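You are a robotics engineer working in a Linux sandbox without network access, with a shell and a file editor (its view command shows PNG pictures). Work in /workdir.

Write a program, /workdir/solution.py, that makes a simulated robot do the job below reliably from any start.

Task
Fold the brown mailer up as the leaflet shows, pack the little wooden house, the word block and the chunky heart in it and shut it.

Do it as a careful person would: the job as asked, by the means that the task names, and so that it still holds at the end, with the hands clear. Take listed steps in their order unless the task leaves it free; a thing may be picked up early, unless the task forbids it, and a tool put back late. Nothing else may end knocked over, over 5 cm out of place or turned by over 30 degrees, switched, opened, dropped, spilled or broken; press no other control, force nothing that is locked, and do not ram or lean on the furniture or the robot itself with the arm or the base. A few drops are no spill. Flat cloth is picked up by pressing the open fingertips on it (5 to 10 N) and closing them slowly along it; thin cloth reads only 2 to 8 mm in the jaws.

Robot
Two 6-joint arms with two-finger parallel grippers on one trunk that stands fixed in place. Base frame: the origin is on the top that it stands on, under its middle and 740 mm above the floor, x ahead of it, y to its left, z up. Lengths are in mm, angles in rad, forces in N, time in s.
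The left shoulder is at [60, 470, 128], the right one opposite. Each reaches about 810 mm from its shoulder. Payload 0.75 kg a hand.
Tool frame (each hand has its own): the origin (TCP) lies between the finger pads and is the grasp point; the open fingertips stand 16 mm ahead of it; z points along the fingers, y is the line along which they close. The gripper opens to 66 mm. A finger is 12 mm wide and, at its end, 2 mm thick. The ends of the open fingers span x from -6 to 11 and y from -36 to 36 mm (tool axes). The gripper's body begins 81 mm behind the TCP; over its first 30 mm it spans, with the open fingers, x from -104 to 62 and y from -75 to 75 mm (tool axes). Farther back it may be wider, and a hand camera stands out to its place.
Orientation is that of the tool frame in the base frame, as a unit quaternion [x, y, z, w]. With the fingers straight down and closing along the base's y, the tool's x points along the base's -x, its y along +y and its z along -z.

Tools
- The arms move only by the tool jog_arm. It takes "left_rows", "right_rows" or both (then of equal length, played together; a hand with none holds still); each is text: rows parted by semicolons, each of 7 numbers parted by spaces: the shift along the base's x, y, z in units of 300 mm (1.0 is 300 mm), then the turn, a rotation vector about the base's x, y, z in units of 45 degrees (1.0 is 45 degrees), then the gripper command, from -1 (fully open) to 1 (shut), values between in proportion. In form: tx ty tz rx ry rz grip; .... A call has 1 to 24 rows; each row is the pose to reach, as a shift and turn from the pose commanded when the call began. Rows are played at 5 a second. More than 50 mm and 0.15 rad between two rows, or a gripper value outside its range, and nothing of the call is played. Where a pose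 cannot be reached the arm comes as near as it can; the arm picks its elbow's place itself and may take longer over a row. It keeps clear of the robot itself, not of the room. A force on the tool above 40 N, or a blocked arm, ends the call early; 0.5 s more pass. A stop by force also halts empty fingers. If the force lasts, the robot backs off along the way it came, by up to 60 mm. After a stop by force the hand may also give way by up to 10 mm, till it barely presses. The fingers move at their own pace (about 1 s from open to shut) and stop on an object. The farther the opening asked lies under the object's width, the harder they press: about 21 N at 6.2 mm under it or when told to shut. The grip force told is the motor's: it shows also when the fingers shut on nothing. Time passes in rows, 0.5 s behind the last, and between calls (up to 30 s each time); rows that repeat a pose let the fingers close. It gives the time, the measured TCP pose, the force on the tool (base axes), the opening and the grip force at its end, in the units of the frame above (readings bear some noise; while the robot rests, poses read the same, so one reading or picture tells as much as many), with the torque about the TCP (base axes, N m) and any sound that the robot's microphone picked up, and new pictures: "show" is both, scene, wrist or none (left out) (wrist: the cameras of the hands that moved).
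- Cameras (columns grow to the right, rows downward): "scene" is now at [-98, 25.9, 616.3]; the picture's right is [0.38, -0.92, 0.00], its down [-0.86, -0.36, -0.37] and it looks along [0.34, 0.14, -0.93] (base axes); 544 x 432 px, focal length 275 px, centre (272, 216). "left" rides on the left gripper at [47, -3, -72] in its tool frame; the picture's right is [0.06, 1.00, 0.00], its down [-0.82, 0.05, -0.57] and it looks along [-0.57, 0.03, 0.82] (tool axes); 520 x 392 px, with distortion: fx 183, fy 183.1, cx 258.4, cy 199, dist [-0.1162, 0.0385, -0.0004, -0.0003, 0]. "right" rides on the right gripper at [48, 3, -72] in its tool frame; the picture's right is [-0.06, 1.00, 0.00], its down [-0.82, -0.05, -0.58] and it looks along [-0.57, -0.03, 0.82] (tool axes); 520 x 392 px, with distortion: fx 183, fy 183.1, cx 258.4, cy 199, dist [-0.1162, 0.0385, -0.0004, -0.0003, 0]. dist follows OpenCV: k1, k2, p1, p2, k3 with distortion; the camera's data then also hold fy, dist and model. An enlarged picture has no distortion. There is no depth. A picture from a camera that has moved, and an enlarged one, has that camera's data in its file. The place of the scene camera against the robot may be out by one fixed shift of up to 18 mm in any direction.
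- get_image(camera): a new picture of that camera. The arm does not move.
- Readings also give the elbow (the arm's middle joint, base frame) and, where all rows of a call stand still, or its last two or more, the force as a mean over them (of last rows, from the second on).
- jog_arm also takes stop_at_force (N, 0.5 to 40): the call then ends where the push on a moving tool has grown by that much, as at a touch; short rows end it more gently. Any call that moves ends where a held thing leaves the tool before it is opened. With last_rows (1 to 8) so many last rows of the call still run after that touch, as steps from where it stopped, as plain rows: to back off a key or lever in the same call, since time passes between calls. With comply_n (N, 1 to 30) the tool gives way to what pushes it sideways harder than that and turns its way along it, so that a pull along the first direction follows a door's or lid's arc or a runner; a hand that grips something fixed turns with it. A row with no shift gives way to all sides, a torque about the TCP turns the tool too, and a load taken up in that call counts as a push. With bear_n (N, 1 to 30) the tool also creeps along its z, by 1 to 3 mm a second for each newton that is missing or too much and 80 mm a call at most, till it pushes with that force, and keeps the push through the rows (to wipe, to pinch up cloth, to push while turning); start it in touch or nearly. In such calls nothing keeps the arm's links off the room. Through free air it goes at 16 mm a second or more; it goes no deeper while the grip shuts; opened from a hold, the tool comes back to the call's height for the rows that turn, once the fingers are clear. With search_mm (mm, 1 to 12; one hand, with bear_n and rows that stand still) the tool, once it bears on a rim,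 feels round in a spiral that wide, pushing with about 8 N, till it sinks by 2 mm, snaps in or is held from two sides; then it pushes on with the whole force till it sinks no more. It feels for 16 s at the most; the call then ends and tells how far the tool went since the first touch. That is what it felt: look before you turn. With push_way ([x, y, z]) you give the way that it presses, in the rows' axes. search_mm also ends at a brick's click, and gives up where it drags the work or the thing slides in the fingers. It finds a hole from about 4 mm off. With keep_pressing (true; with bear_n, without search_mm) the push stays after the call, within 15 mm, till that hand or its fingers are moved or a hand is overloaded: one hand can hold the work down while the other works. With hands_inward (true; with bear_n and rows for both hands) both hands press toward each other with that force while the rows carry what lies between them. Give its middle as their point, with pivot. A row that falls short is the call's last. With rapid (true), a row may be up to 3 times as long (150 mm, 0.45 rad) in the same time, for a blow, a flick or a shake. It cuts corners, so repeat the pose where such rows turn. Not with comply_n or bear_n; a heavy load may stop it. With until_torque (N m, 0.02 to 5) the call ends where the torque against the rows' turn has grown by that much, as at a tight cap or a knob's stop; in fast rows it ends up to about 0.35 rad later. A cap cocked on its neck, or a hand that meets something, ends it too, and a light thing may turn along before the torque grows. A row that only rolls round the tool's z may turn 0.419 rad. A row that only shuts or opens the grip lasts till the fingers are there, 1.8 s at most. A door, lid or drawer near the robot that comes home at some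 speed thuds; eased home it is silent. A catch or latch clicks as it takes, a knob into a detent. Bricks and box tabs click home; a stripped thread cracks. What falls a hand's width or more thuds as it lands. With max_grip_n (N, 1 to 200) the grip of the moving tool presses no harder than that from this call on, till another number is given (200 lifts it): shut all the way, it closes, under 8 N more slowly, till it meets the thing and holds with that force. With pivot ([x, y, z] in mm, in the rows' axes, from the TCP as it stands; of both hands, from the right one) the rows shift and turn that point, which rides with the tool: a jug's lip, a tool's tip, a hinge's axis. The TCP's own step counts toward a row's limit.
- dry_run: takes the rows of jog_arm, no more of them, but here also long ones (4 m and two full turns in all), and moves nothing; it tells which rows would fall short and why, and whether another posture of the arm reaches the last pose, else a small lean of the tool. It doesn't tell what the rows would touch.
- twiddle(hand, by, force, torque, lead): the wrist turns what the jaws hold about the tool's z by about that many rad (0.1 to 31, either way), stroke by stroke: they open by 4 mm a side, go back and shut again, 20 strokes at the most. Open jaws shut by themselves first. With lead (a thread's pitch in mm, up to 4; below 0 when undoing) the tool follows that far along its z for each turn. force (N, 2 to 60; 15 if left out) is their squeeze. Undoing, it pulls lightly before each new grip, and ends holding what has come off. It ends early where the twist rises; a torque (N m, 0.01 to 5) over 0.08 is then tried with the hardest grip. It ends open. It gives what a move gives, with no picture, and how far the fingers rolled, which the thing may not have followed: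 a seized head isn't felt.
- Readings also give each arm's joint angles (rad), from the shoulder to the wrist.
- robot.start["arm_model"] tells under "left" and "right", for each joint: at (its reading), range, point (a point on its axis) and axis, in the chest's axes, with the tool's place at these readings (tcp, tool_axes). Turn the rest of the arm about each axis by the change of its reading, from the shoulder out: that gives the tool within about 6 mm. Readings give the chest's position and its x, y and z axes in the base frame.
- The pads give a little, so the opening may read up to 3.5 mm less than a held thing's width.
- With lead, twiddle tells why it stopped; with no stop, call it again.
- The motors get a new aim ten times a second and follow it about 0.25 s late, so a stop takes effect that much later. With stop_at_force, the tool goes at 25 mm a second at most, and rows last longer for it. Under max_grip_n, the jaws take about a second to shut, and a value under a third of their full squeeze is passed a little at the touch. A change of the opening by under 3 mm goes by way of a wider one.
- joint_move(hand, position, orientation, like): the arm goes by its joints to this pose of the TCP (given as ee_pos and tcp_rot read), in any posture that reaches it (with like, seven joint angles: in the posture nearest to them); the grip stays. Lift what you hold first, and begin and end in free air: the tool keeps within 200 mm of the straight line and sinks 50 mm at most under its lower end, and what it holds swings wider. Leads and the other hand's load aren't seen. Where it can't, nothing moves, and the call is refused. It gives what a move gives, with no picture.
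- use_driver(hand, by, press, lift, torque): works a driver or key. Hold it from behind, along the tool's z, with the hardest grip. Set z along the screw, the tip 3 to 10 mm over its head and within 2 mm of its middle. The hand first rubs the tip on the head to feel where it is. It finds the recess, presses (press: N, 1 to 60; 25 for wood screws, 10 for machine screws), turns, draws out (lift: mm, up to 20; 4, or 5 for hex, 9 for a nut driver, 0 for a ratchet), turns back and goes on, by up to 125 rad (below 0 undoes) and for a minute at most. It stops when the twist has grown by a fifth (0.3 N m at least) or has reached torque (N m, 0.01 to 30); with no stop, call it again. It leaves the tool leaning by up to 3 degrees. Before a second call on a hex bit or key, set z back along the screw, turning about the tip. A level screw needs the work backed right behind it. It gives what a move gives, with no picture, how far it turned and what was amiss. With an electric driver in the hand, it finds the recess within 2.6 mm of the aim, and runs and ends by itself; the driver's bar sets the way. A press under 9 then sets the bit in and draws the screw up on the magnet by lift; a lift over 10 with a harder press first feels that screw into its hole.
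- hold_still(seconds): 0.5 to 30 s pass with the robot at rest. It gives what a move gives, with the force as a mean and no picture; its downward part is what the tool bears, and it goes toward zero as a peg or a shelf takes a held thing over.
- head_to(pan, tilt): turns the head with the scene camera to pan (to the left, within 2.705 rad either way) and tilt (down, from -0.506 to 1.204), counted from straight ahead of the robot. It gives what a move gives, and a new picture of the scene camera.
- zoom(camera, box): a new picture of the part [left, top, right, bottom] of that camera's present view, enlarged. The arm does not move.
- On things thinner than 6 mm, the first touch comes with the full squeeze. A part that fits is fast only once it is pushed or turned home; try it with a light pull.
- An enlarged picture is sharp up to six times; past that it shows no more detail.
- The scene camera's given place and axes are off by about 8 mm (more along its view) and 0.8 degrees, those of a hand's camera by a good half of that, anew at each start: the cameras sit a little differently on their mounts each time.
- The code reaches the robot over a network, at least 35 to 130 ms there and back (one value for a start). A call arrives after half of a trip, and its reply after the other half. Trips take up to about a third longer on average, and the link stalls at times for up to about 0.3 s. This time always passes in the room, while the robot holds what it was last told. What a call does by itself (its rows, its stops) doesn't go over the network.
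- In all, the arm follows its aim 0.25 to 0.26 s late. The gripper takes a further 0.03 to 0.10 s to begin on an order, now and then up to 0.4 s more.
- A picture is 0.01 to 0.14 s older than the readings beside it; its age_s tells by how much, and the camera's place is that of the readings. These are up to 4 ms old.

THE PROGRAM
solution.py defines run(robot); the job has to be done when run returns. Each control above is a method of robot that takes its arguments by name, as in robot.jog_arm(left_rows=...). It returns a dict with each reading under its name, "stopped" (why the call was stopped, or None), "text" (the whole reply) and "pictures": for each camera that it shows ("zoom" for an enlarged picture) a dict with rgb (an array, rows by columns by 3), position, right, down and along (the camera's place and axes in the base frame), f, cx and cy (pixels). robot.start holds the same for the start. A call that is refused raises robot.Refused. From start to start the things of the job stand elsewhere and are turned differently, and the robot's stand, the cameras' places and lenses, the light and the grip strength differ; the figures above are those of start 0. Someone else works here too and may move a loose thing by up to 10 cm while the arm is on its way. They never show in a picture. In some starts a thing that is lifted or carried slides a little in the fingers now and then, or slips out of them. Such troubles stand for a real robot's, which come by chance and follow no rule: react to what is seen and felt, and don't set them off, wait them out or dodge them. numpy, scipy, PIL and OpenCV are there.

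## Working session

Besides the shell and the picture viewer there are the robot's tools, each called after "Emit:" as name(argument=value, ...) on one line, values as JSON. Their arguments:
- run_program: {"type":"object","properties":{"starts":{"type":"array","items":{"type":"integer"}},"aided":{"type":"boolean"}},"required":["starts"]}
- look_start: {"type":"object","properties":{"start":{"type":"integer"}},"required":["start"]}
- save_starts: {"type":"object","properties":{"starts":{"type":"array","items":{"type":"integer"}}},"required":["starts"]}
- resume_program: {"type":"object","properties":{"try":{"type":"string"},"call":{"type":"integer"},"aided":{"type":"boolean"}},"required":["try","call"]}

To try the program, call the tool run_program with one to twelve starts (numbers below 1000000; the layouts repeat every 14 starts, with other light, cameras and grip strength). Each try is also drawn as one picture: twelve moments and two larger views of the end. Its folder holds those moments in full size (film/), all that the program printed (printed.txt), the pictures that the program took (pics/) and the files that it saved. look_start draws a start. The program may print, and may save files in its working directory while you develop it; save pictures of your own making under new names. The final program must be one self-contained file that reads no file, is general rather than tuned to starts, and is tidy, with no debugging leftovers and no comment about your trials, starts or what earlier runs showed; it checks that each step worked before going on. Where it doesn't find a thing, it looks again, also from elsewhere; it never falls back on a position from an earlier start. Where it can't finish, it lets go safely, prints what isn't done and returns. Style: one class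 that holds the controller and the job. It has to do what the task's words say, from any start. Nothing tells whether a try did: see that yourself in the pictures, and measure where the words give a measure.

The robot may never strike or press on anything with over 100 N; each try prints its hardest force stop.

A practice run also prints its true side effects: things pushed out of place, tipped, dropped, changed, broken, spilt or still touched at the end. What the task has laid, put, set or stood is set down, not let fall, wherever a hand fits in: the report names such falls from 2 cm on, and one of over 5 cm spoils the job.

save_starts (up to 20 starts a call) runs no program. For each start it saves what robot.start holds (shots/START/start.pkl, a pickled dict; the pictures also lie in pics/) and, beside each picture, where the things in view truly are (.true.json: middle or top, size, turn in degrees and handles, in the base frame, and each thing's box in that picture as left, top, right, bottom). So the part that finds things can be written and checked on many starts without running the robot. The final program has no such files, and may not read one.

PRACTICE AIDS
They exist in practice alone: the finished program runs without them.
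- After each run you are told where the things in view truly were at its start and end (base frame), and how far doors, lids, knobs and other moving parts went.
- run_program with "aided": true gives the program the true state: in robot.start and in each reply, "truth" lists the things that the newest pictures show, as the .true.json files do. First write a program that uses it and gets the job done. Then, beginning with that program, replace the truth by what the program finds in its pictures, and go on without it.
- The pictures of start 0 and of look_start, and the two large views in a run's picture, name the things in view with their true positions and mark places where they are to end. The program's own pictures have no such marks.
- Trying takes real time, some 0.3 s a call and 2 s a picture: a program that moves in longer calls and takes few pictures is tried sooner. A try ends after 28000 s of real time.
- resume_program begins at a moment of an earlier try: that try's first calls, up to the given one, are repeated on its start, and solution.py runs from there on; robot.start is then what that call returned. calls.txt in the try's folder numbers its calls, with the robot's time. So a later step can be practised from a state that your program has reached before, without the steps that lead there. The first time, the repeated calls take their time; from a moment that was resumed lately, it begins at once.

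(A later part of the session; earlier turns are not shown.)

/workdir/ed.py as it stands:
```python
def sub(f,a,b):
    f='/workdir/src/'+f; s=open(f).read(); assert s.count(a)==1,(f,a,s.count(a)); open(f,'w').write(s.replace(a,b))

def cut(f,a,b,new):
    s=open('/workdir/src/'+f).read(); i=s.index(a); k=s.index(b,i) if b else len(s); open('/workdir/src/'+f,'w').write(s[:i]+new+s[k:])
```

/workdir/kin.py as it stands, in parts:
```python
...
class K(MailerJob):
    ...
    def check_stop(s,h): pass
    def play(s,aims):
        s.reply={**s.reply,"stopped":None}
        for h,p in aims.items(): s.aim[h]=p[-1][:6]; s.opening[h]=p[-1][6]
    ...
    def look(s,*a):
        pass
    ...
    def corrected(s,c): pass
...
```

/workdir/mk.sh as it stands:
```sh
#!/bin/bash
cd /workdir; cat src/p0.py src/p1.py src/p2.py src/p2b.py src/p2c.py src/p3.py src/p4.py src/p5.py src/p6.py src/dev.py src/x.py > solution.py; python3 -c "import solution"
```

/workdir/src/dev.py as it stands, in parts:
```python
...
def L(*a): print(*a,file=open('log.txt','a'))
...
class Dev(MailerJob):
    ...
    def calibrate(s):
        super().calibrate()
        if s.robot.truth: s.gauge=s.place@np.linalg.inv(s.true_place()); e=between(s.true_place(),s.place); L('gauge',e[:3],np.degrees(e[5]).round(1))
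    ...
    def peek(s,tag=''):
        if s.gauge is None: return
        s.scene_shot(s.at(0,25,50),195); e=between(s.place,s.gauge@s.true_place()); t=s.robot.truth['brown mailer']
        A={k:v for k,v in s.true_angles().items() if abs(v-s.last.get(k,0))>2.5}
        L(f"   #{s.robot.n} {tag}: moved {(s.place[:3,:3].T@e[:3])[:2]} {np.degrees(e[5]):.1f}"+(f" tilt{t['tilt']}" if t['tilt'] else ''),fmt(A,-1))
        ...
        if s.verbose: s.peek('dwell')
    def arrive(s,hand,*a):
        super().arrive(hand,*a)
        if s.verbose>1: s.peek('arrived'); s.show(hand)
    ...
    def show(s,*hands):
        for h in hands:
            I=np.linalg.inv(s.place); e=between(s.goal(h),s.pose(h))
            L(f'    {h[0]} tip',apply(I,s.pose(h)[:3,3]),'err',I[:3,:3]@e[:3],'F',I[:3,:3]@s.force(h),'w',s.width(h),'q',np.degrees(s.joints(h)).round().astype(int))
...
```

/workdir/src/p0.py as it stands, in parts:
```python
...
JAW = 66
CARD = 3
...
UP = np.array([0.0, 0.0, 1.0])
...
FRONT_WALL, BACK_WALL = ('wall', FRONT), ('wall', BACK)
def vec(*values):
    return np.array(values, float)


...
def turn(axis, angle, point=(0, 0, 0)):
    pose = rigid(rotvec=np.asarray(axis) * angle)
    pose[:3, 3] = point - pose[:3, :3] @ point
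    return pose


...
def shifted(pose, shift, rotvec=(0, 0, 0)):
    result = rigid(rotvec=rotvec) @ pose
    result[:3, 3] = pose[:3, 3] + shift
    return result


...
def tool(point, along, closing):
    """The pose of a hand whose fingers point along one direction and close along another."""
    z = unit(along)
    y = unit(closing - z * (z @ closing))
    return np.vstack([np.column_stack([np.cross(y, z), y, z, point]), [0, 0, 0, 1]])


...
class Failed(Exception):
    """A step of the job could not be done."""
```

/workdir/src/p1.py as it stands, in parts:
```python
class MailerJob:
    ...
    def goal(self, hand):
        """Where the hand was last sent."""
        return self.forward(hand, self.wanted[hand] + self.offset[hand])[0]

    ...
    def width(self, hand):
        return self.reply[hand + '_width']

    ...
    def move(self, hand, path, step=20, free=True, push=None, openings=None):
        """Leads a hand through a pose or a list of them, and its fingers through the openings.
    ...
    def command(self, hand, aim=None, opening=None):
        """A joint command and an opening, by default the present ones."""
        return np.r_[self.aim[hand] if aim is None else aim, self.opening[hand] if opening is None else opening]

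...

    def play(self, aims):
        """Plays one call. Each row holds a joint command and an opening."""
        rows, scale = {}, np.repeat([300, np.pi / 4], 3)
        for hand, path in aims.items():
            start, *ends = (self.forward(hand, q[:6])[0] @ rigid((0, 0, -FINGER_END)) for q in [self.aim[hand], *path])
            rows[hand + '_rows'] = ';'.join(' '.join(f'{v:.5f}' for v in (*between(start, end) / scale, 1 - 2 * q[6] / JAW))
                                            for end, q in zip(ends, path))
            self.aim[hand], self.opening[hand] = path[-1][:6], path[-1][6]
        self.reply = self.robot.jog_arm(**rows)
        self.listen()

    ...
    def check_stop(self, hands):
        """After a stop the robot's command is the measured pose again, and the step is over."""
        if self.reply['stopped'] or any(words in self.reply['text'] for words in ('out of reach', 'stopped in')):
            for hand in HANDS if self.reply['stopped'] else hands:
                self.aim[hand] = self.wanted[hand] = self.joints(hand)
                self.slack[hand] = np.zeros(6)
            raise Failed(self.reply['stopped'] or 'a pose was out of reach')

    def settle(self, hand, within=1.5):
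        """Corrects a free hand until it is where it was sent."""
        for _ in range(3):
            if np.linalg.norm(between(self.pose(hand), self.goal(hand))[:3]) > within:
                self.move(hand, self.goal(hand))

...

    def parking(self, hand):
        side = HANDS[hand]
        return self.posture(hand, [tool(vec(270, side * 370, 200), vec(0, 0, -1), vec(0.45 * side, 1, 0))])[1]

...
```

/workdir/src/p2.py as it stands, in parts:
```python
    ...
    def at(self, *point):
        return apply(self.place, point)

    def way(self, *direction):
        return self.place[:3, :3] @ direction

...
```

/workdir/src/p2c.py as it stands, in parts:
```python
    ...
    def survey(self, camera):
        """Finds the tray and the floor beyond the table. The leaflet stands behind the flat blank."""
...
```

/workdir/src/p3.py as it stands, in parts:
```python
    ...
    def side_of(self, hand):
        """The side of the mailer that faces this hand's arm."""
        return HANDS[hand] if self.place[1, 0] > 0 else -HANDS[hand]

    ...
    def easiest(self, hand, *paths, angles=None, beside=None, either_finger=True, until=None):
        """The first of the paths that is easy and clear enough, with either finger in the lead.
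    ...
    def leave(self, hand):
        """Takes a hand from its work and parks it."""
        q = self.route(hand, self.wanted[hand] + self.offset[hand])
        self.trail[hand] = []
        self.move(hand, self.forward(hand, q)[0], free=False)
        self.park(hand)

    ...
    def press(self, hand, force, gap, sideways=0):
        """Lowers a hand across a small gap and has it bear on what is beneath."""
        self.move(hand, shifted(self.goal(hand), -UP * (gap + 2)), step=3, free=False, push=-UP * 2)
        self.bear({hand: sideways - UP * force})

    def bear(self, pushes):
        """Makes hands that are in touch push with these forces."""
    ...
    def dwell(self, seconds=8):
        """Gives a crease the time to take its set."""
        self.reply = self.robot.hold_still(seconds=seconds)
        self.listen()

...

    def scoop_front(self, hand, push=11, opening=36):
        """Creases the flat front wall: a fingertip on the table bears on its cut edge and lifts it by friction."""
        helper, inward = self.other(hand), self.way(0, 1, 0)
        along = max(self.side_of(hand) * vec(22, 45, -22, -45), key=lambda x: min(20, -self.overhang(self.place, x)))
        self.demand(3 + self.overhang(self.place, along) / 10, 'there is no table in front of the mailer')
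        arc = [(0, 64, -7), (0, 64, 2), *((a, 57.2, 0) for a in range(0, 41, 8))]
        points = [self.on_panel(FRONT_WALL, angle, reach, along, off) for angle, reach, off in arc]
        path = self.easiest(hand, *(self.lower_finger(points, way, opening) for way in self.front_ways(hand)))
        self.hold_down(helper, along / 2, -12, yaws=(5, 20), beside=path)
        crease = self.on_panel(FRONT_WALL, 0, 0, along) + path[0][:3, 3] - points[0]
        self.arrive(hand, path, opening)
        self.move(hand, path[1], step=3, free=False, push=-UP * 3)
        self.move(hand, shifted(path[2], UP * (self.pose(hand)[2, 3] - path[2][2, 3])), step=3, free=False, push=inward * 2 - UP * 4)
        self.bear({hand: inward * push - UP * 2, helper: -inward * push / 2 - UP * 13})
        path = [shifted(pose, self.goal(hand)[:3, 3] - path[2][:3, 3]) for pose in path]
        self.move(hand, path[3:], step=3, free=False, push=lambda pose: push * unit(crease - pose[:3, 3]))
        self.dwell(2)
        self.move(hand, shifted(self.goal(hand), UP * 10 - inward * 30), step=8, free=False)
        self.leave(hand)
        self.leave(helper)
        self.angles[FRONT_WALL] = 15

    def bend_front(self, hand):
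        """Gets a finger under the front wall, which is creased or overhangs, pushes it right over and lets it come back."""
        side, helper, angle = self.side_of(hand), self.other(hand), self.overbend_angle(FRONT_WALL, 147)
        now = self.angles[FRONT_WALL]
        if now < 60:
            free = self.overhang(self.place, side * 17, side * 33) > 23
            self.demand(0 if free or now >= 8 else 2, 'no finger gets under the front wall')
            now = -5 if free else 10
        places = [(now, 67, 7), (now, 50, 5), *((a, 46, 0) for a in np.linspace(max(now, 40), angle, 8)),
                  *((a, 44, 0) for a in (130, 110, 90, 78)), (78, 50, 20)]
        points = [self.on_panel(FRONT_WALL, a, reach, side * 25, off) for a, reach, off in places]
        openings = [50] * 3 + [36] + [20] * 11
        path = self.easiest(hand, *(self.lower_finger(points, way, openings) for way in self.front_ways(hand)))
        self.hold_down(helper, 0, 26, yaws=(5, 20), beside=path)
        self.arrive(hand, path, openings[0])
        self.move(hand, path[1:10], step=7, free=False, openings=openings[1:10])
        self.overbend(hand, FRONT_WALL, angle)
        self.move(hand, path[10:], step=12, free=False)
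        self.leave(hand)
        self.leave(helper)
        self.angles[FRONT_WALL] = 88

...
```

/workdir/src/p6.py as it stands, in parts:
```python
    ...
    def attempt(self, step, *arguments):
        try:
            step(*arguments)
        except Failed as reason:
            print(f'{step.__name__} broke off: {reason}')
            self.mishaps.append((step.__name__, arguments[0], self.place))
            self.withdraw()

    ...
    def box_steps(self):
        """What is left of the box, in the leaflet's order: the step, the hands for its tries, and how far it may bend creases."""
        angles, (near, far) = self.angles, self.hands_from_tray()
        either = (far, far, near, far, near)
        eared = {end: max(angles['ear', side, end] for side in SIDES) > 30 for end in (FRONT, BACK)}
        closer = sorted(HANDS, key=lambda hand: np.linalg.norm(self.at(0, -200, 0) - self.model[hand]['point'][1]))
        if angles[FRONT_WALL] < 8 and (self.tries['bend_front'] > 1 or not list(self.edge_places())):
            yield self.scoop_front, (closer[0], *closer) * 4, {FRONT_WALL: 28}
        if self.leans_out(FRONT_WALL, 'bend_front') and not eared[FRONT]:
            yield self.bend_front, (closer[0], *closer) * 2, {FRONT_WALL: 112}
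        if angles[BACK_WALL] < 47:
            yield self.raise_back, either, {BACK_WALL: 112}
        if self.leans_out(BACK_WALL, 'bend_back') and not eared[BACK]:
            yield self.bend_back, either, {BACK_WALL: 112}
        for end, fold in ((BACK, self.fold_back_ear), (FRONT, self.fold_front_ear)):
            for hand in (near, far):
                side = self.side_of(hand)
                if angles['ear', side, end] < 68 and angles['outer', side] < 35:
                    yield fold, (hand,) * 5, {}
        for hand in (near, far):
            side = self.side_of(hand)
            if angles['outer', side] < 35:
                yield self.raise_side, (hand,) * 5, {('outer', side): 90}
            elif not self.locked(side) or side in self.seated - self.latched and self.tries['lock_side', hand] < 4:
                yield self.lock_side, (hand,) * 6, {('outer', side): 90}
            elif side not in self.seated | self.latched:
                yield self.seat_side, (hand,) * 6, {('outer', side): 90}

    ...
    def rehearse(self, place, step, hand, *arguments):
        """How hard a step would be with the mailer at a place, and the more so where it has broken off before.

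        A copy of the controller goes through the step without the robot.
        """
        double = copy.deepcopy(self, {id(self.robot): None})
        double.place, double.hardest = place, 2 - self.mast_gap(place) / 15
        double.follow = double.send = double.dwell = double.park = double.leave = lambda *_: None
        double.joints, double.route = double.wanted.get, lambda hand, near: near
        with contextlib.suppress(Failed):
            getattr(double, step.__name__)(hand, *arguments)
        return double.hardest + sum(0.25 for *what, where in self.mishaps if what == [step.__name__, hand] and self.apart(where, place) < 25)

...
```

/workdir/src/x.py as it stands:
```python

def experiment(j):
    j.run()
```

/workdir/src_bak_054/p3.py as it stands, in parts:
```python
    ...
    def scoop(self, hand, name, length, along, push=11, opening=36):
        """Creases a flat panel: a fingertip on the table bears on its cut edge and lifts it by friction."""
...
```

View /workdir/v/a.png

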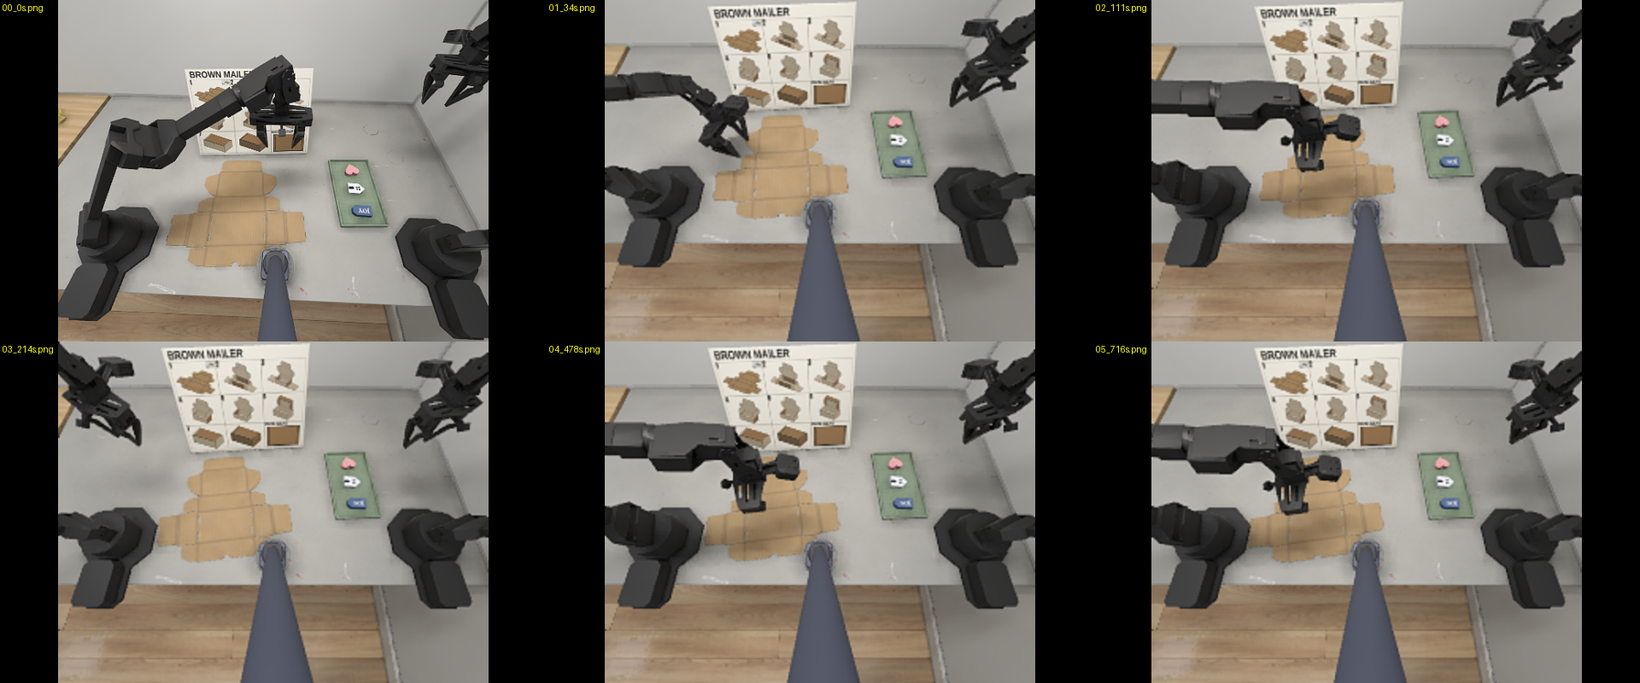

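```bash
cd /workdir
cat > e_.py <<'E'
from ed import sub,cut
sub('p1.py','''    def play(self, aims):''','''    def play(self, aims, **options):''')
sub('p1.py','''self.robot.jog_arm(**rows)''','''self.robot.jog_arm(**rows, **options)''')
sub('p1.py','''    def parking(self, hand):''','''    def limit_grip(self, hand, opening, force):
        """Moves the fingers alone. From now on they press no harder than this."""
        self.play({hand: [self.command(hand, opening=opening)] * 3}, max_grip_n=force)
        with contextlib.suppress(Failed):
            self.check_stop([hand])

    def parking(self, hand):''')
cut('p3.py','    def scoop_front(','    def bend_front(','''    def crease_front(self, hand, angle=52, squeeze=6, force=12, gap=4):
        """Straddles the flat front wall. One fingertip presses the floor, the other bears on the cut edge and lifts it by friction."""
        paths = []
        for along in self.side_of(hand) * vec(35, -35):
            heel = self.at(along, JAW - gap - 109.7, CARD)
            grasp = tool(heel - self.way(0, JAW / 2, 0), -UP, self.way(0, 1, 0))
            poses = [turn(self.way(-1, 0, 0), math.radians(a), heel) @ grasp for a in (-2, *np.linspace(4, angle, 9))]
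            paths.append([shifted(poses[0], UP * 8), *poses])
        path = self.easiest(hand, *paths)
        self.arrive(hand, path, JAW)
        self.settle(hand, 1)
        self.press(hand, force, 8)
        self.note('pressed', hand)
        try:
            self.limit_grip(hand, 0, squeeze)
            self.dwell(1)
            self.note('shut', hand)
            if self.width(hand) < 56:
                raise Failed('the fingers did not catch the front wall')
            shift = self.goal(hand)[:3, 3] - path[1][:3, 3]
            for part in (path[2:4], path[4:7], path[7:]):
                self.move(hand, [shifted(pose, shift) for pose in part], step=4, free=False, push=-UP * force)
                self.note('lift', hand)
            self.dwell(6)
            self.bear({hand: np.zeros(3)})
        finally:
            self.limit_grip(hand, JAW, 200)
        self.angles[FRONT_WALL] = 25
        self.move(hand, shifted(self.goal(hand), UP * 30), free=False)
        self.leave(hand)

    def note(self, *_):
        pass

''')
sub('p6.py',"yield self.scoop_front, (closer[0], *closer) * 4, {FRONT_WALL: 28}","yield self.crease_front, (closer[0], *closer) * 3, {FRONT_WALL: 36}")
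sub('dev.py','''    def arrive(s,hand,*a):''','''    def note(s,tag,hand):
        if s.robot is not None: s.peek(tag); s.show(hand); L('      grip',s.reply[hand+'_grip_force'])
    def arrive(s,hand,*a):''')
open('src/x.py','w').write('''
def experiment(j):
    j.calibrate(); j.survey(j.corrected(('scene', j.view, j.view)))
    k=int(re.search(r'start(\\d+)',os.getcwd())[1])//14 if re.search(r'start(\\d+)',os.getcwd()) else 0
    sq,fo=((4,12),(6,12),(9,15),(6,18))[k%4]; L('variant',os.getcwd(),sq,fo)
    for i in range(3):
        before=(j.place,dict(j.angles))
        j.attempt(j.crease_front,'left',52,sq,fo); j.look({FRONT_WALL:36},before); j.peek('after')
        if j.angles[FRONT_WALL]>8: break
''')
E
python3 e_.py && ./mk.sh && time python3 kin.py 10
```

```text
10 :Traceback (most recent call last):
  File "/workdir/solution.py", line 1205, in crease_front
    self.limit_grip(hand, 0, squeeze)
    ~~~~~~~~~~~~~~~^^^^^^^^^^^^^^^^^^
  File "/workdir/solution.py", line 500, in limit_grip
    self.play({hand: [self.command(hand, opening=opening)] * 3}, max_grip_n=force)
    ~~~~~~~~~^^^^^^^^^^^^^^^^^^^^^^^^^^^^^^^^^^^^^^^^^^^^^^^^^^^^^^^^^^^^^^^^^^^^^
TypeError: K.play() got an unexpected keyword argument 'max_grip_n'

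During handling of the above exception, another exception occurred:

Traceback (most recent call last):
  File "/workdir/kin.py", line 80, in <module>
    try: j.work_through(j.box_steps); j.pack_things(); j.work_through(j.lid_steps)
         ~~~~~~~~~~~~~~^^^^^^^^^^^^^
  File "/workdir/solution.py", line 1955, in work_through
    action = self.arrange(step, hands[self.tries[key]:], places)
  File "/workdir/kin.py", line 42, in arrange
    s.count=0; r=super().arrange(*a)
                 ~~~~~~~~~~~~~~~^^^^
  File "/workdir/solution.py", line 1934, in arrange
    hand, cost = self.ablest(place, step, hands)
                 ~~~~~~~~~~~^^^^^^^^^^^^^^^^^^^^
  File "/workdir/solution.py", line 1910, in ablest
    costs[hand] = self.rehearse(place, step, hand, *arguments)
                  ~~~~~~~~~~~~~^^^^^^^^^^^^^^^^^^^^^^^^^^^^^^^
  File "/workdir/kin.py", line 40, in rehearse
    def rehearse(s,*a): s.count=getattr(s,'count',0)+1; return super().rehearse(*a)
                                                               ~~~~~~~~~~~~~~~~^^^^
  File "/workdir/solution.py", line 1902, in rehearse
    getattr(double, step.__name__)(hand, *arguments)
    ~~~~~~~~~~~~~~~~~~~~~~~~~~~~~~^^^^^^^^^^^^^^^^^^
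  File "/workdir/solution.py", line 1217, in crease_front
    self.limit_grip(hand, JAW, 200)
    ~~~~~~~~~~~~~~~^^^^^^^^^^^^^^^^
  File "/workdir/solution.py", line 500, in limit_grip
    self.play({hand: [self.command(hand, opening=opening)] * 3}, max_grip_n=force)
    ~~~~~~~~~^^^^^^^^^^^^^^^^^^^^^^^^^^^^^^^^^^^^^^^^^^^^^^^^^^^^^^^^^^^^^^^^^^^^^
TypeError: K.play() got an unexpected keyword argument 'max_grip_n'

real	0m0.469s
user	0m0.634s
sys	0m0.020s
```

```bash
cd /workdir && cat > e_.py <<'E'
from ed import sub,cut
sub('p6.py',"double.follow = double.send = double.dwell","double.follow = double.send = double.limit_grip = double.dwell")
E
python3 e_.py && sed -i 's/def play(s,aims):/def play(s,aims,**k):/; s/def width(s,h): return getattr(s,.w.,0)/def width(s,h): return 60 if s.angles[FRONT_WALL]<8 else getattr(s,"w",0)/' kin.py && ./mk.sh && time python3 kin.py 10
```

```text
10 : (12x crease_front) dl->(131,155,-86) (5x raise_back) ml->(163,12,-43) (4x raise_back) (25x bend_back) ml->(144,84,-97) (24x bend_back) ml->(215,42,-88) [fold_back_ear:r r 0.5/4 p9b1e+f] [fold_back_ear:l l 0.4/4 p9b1e-f]
real	0m25.953s
user	0m26.093s
sys	0m0.044s
```

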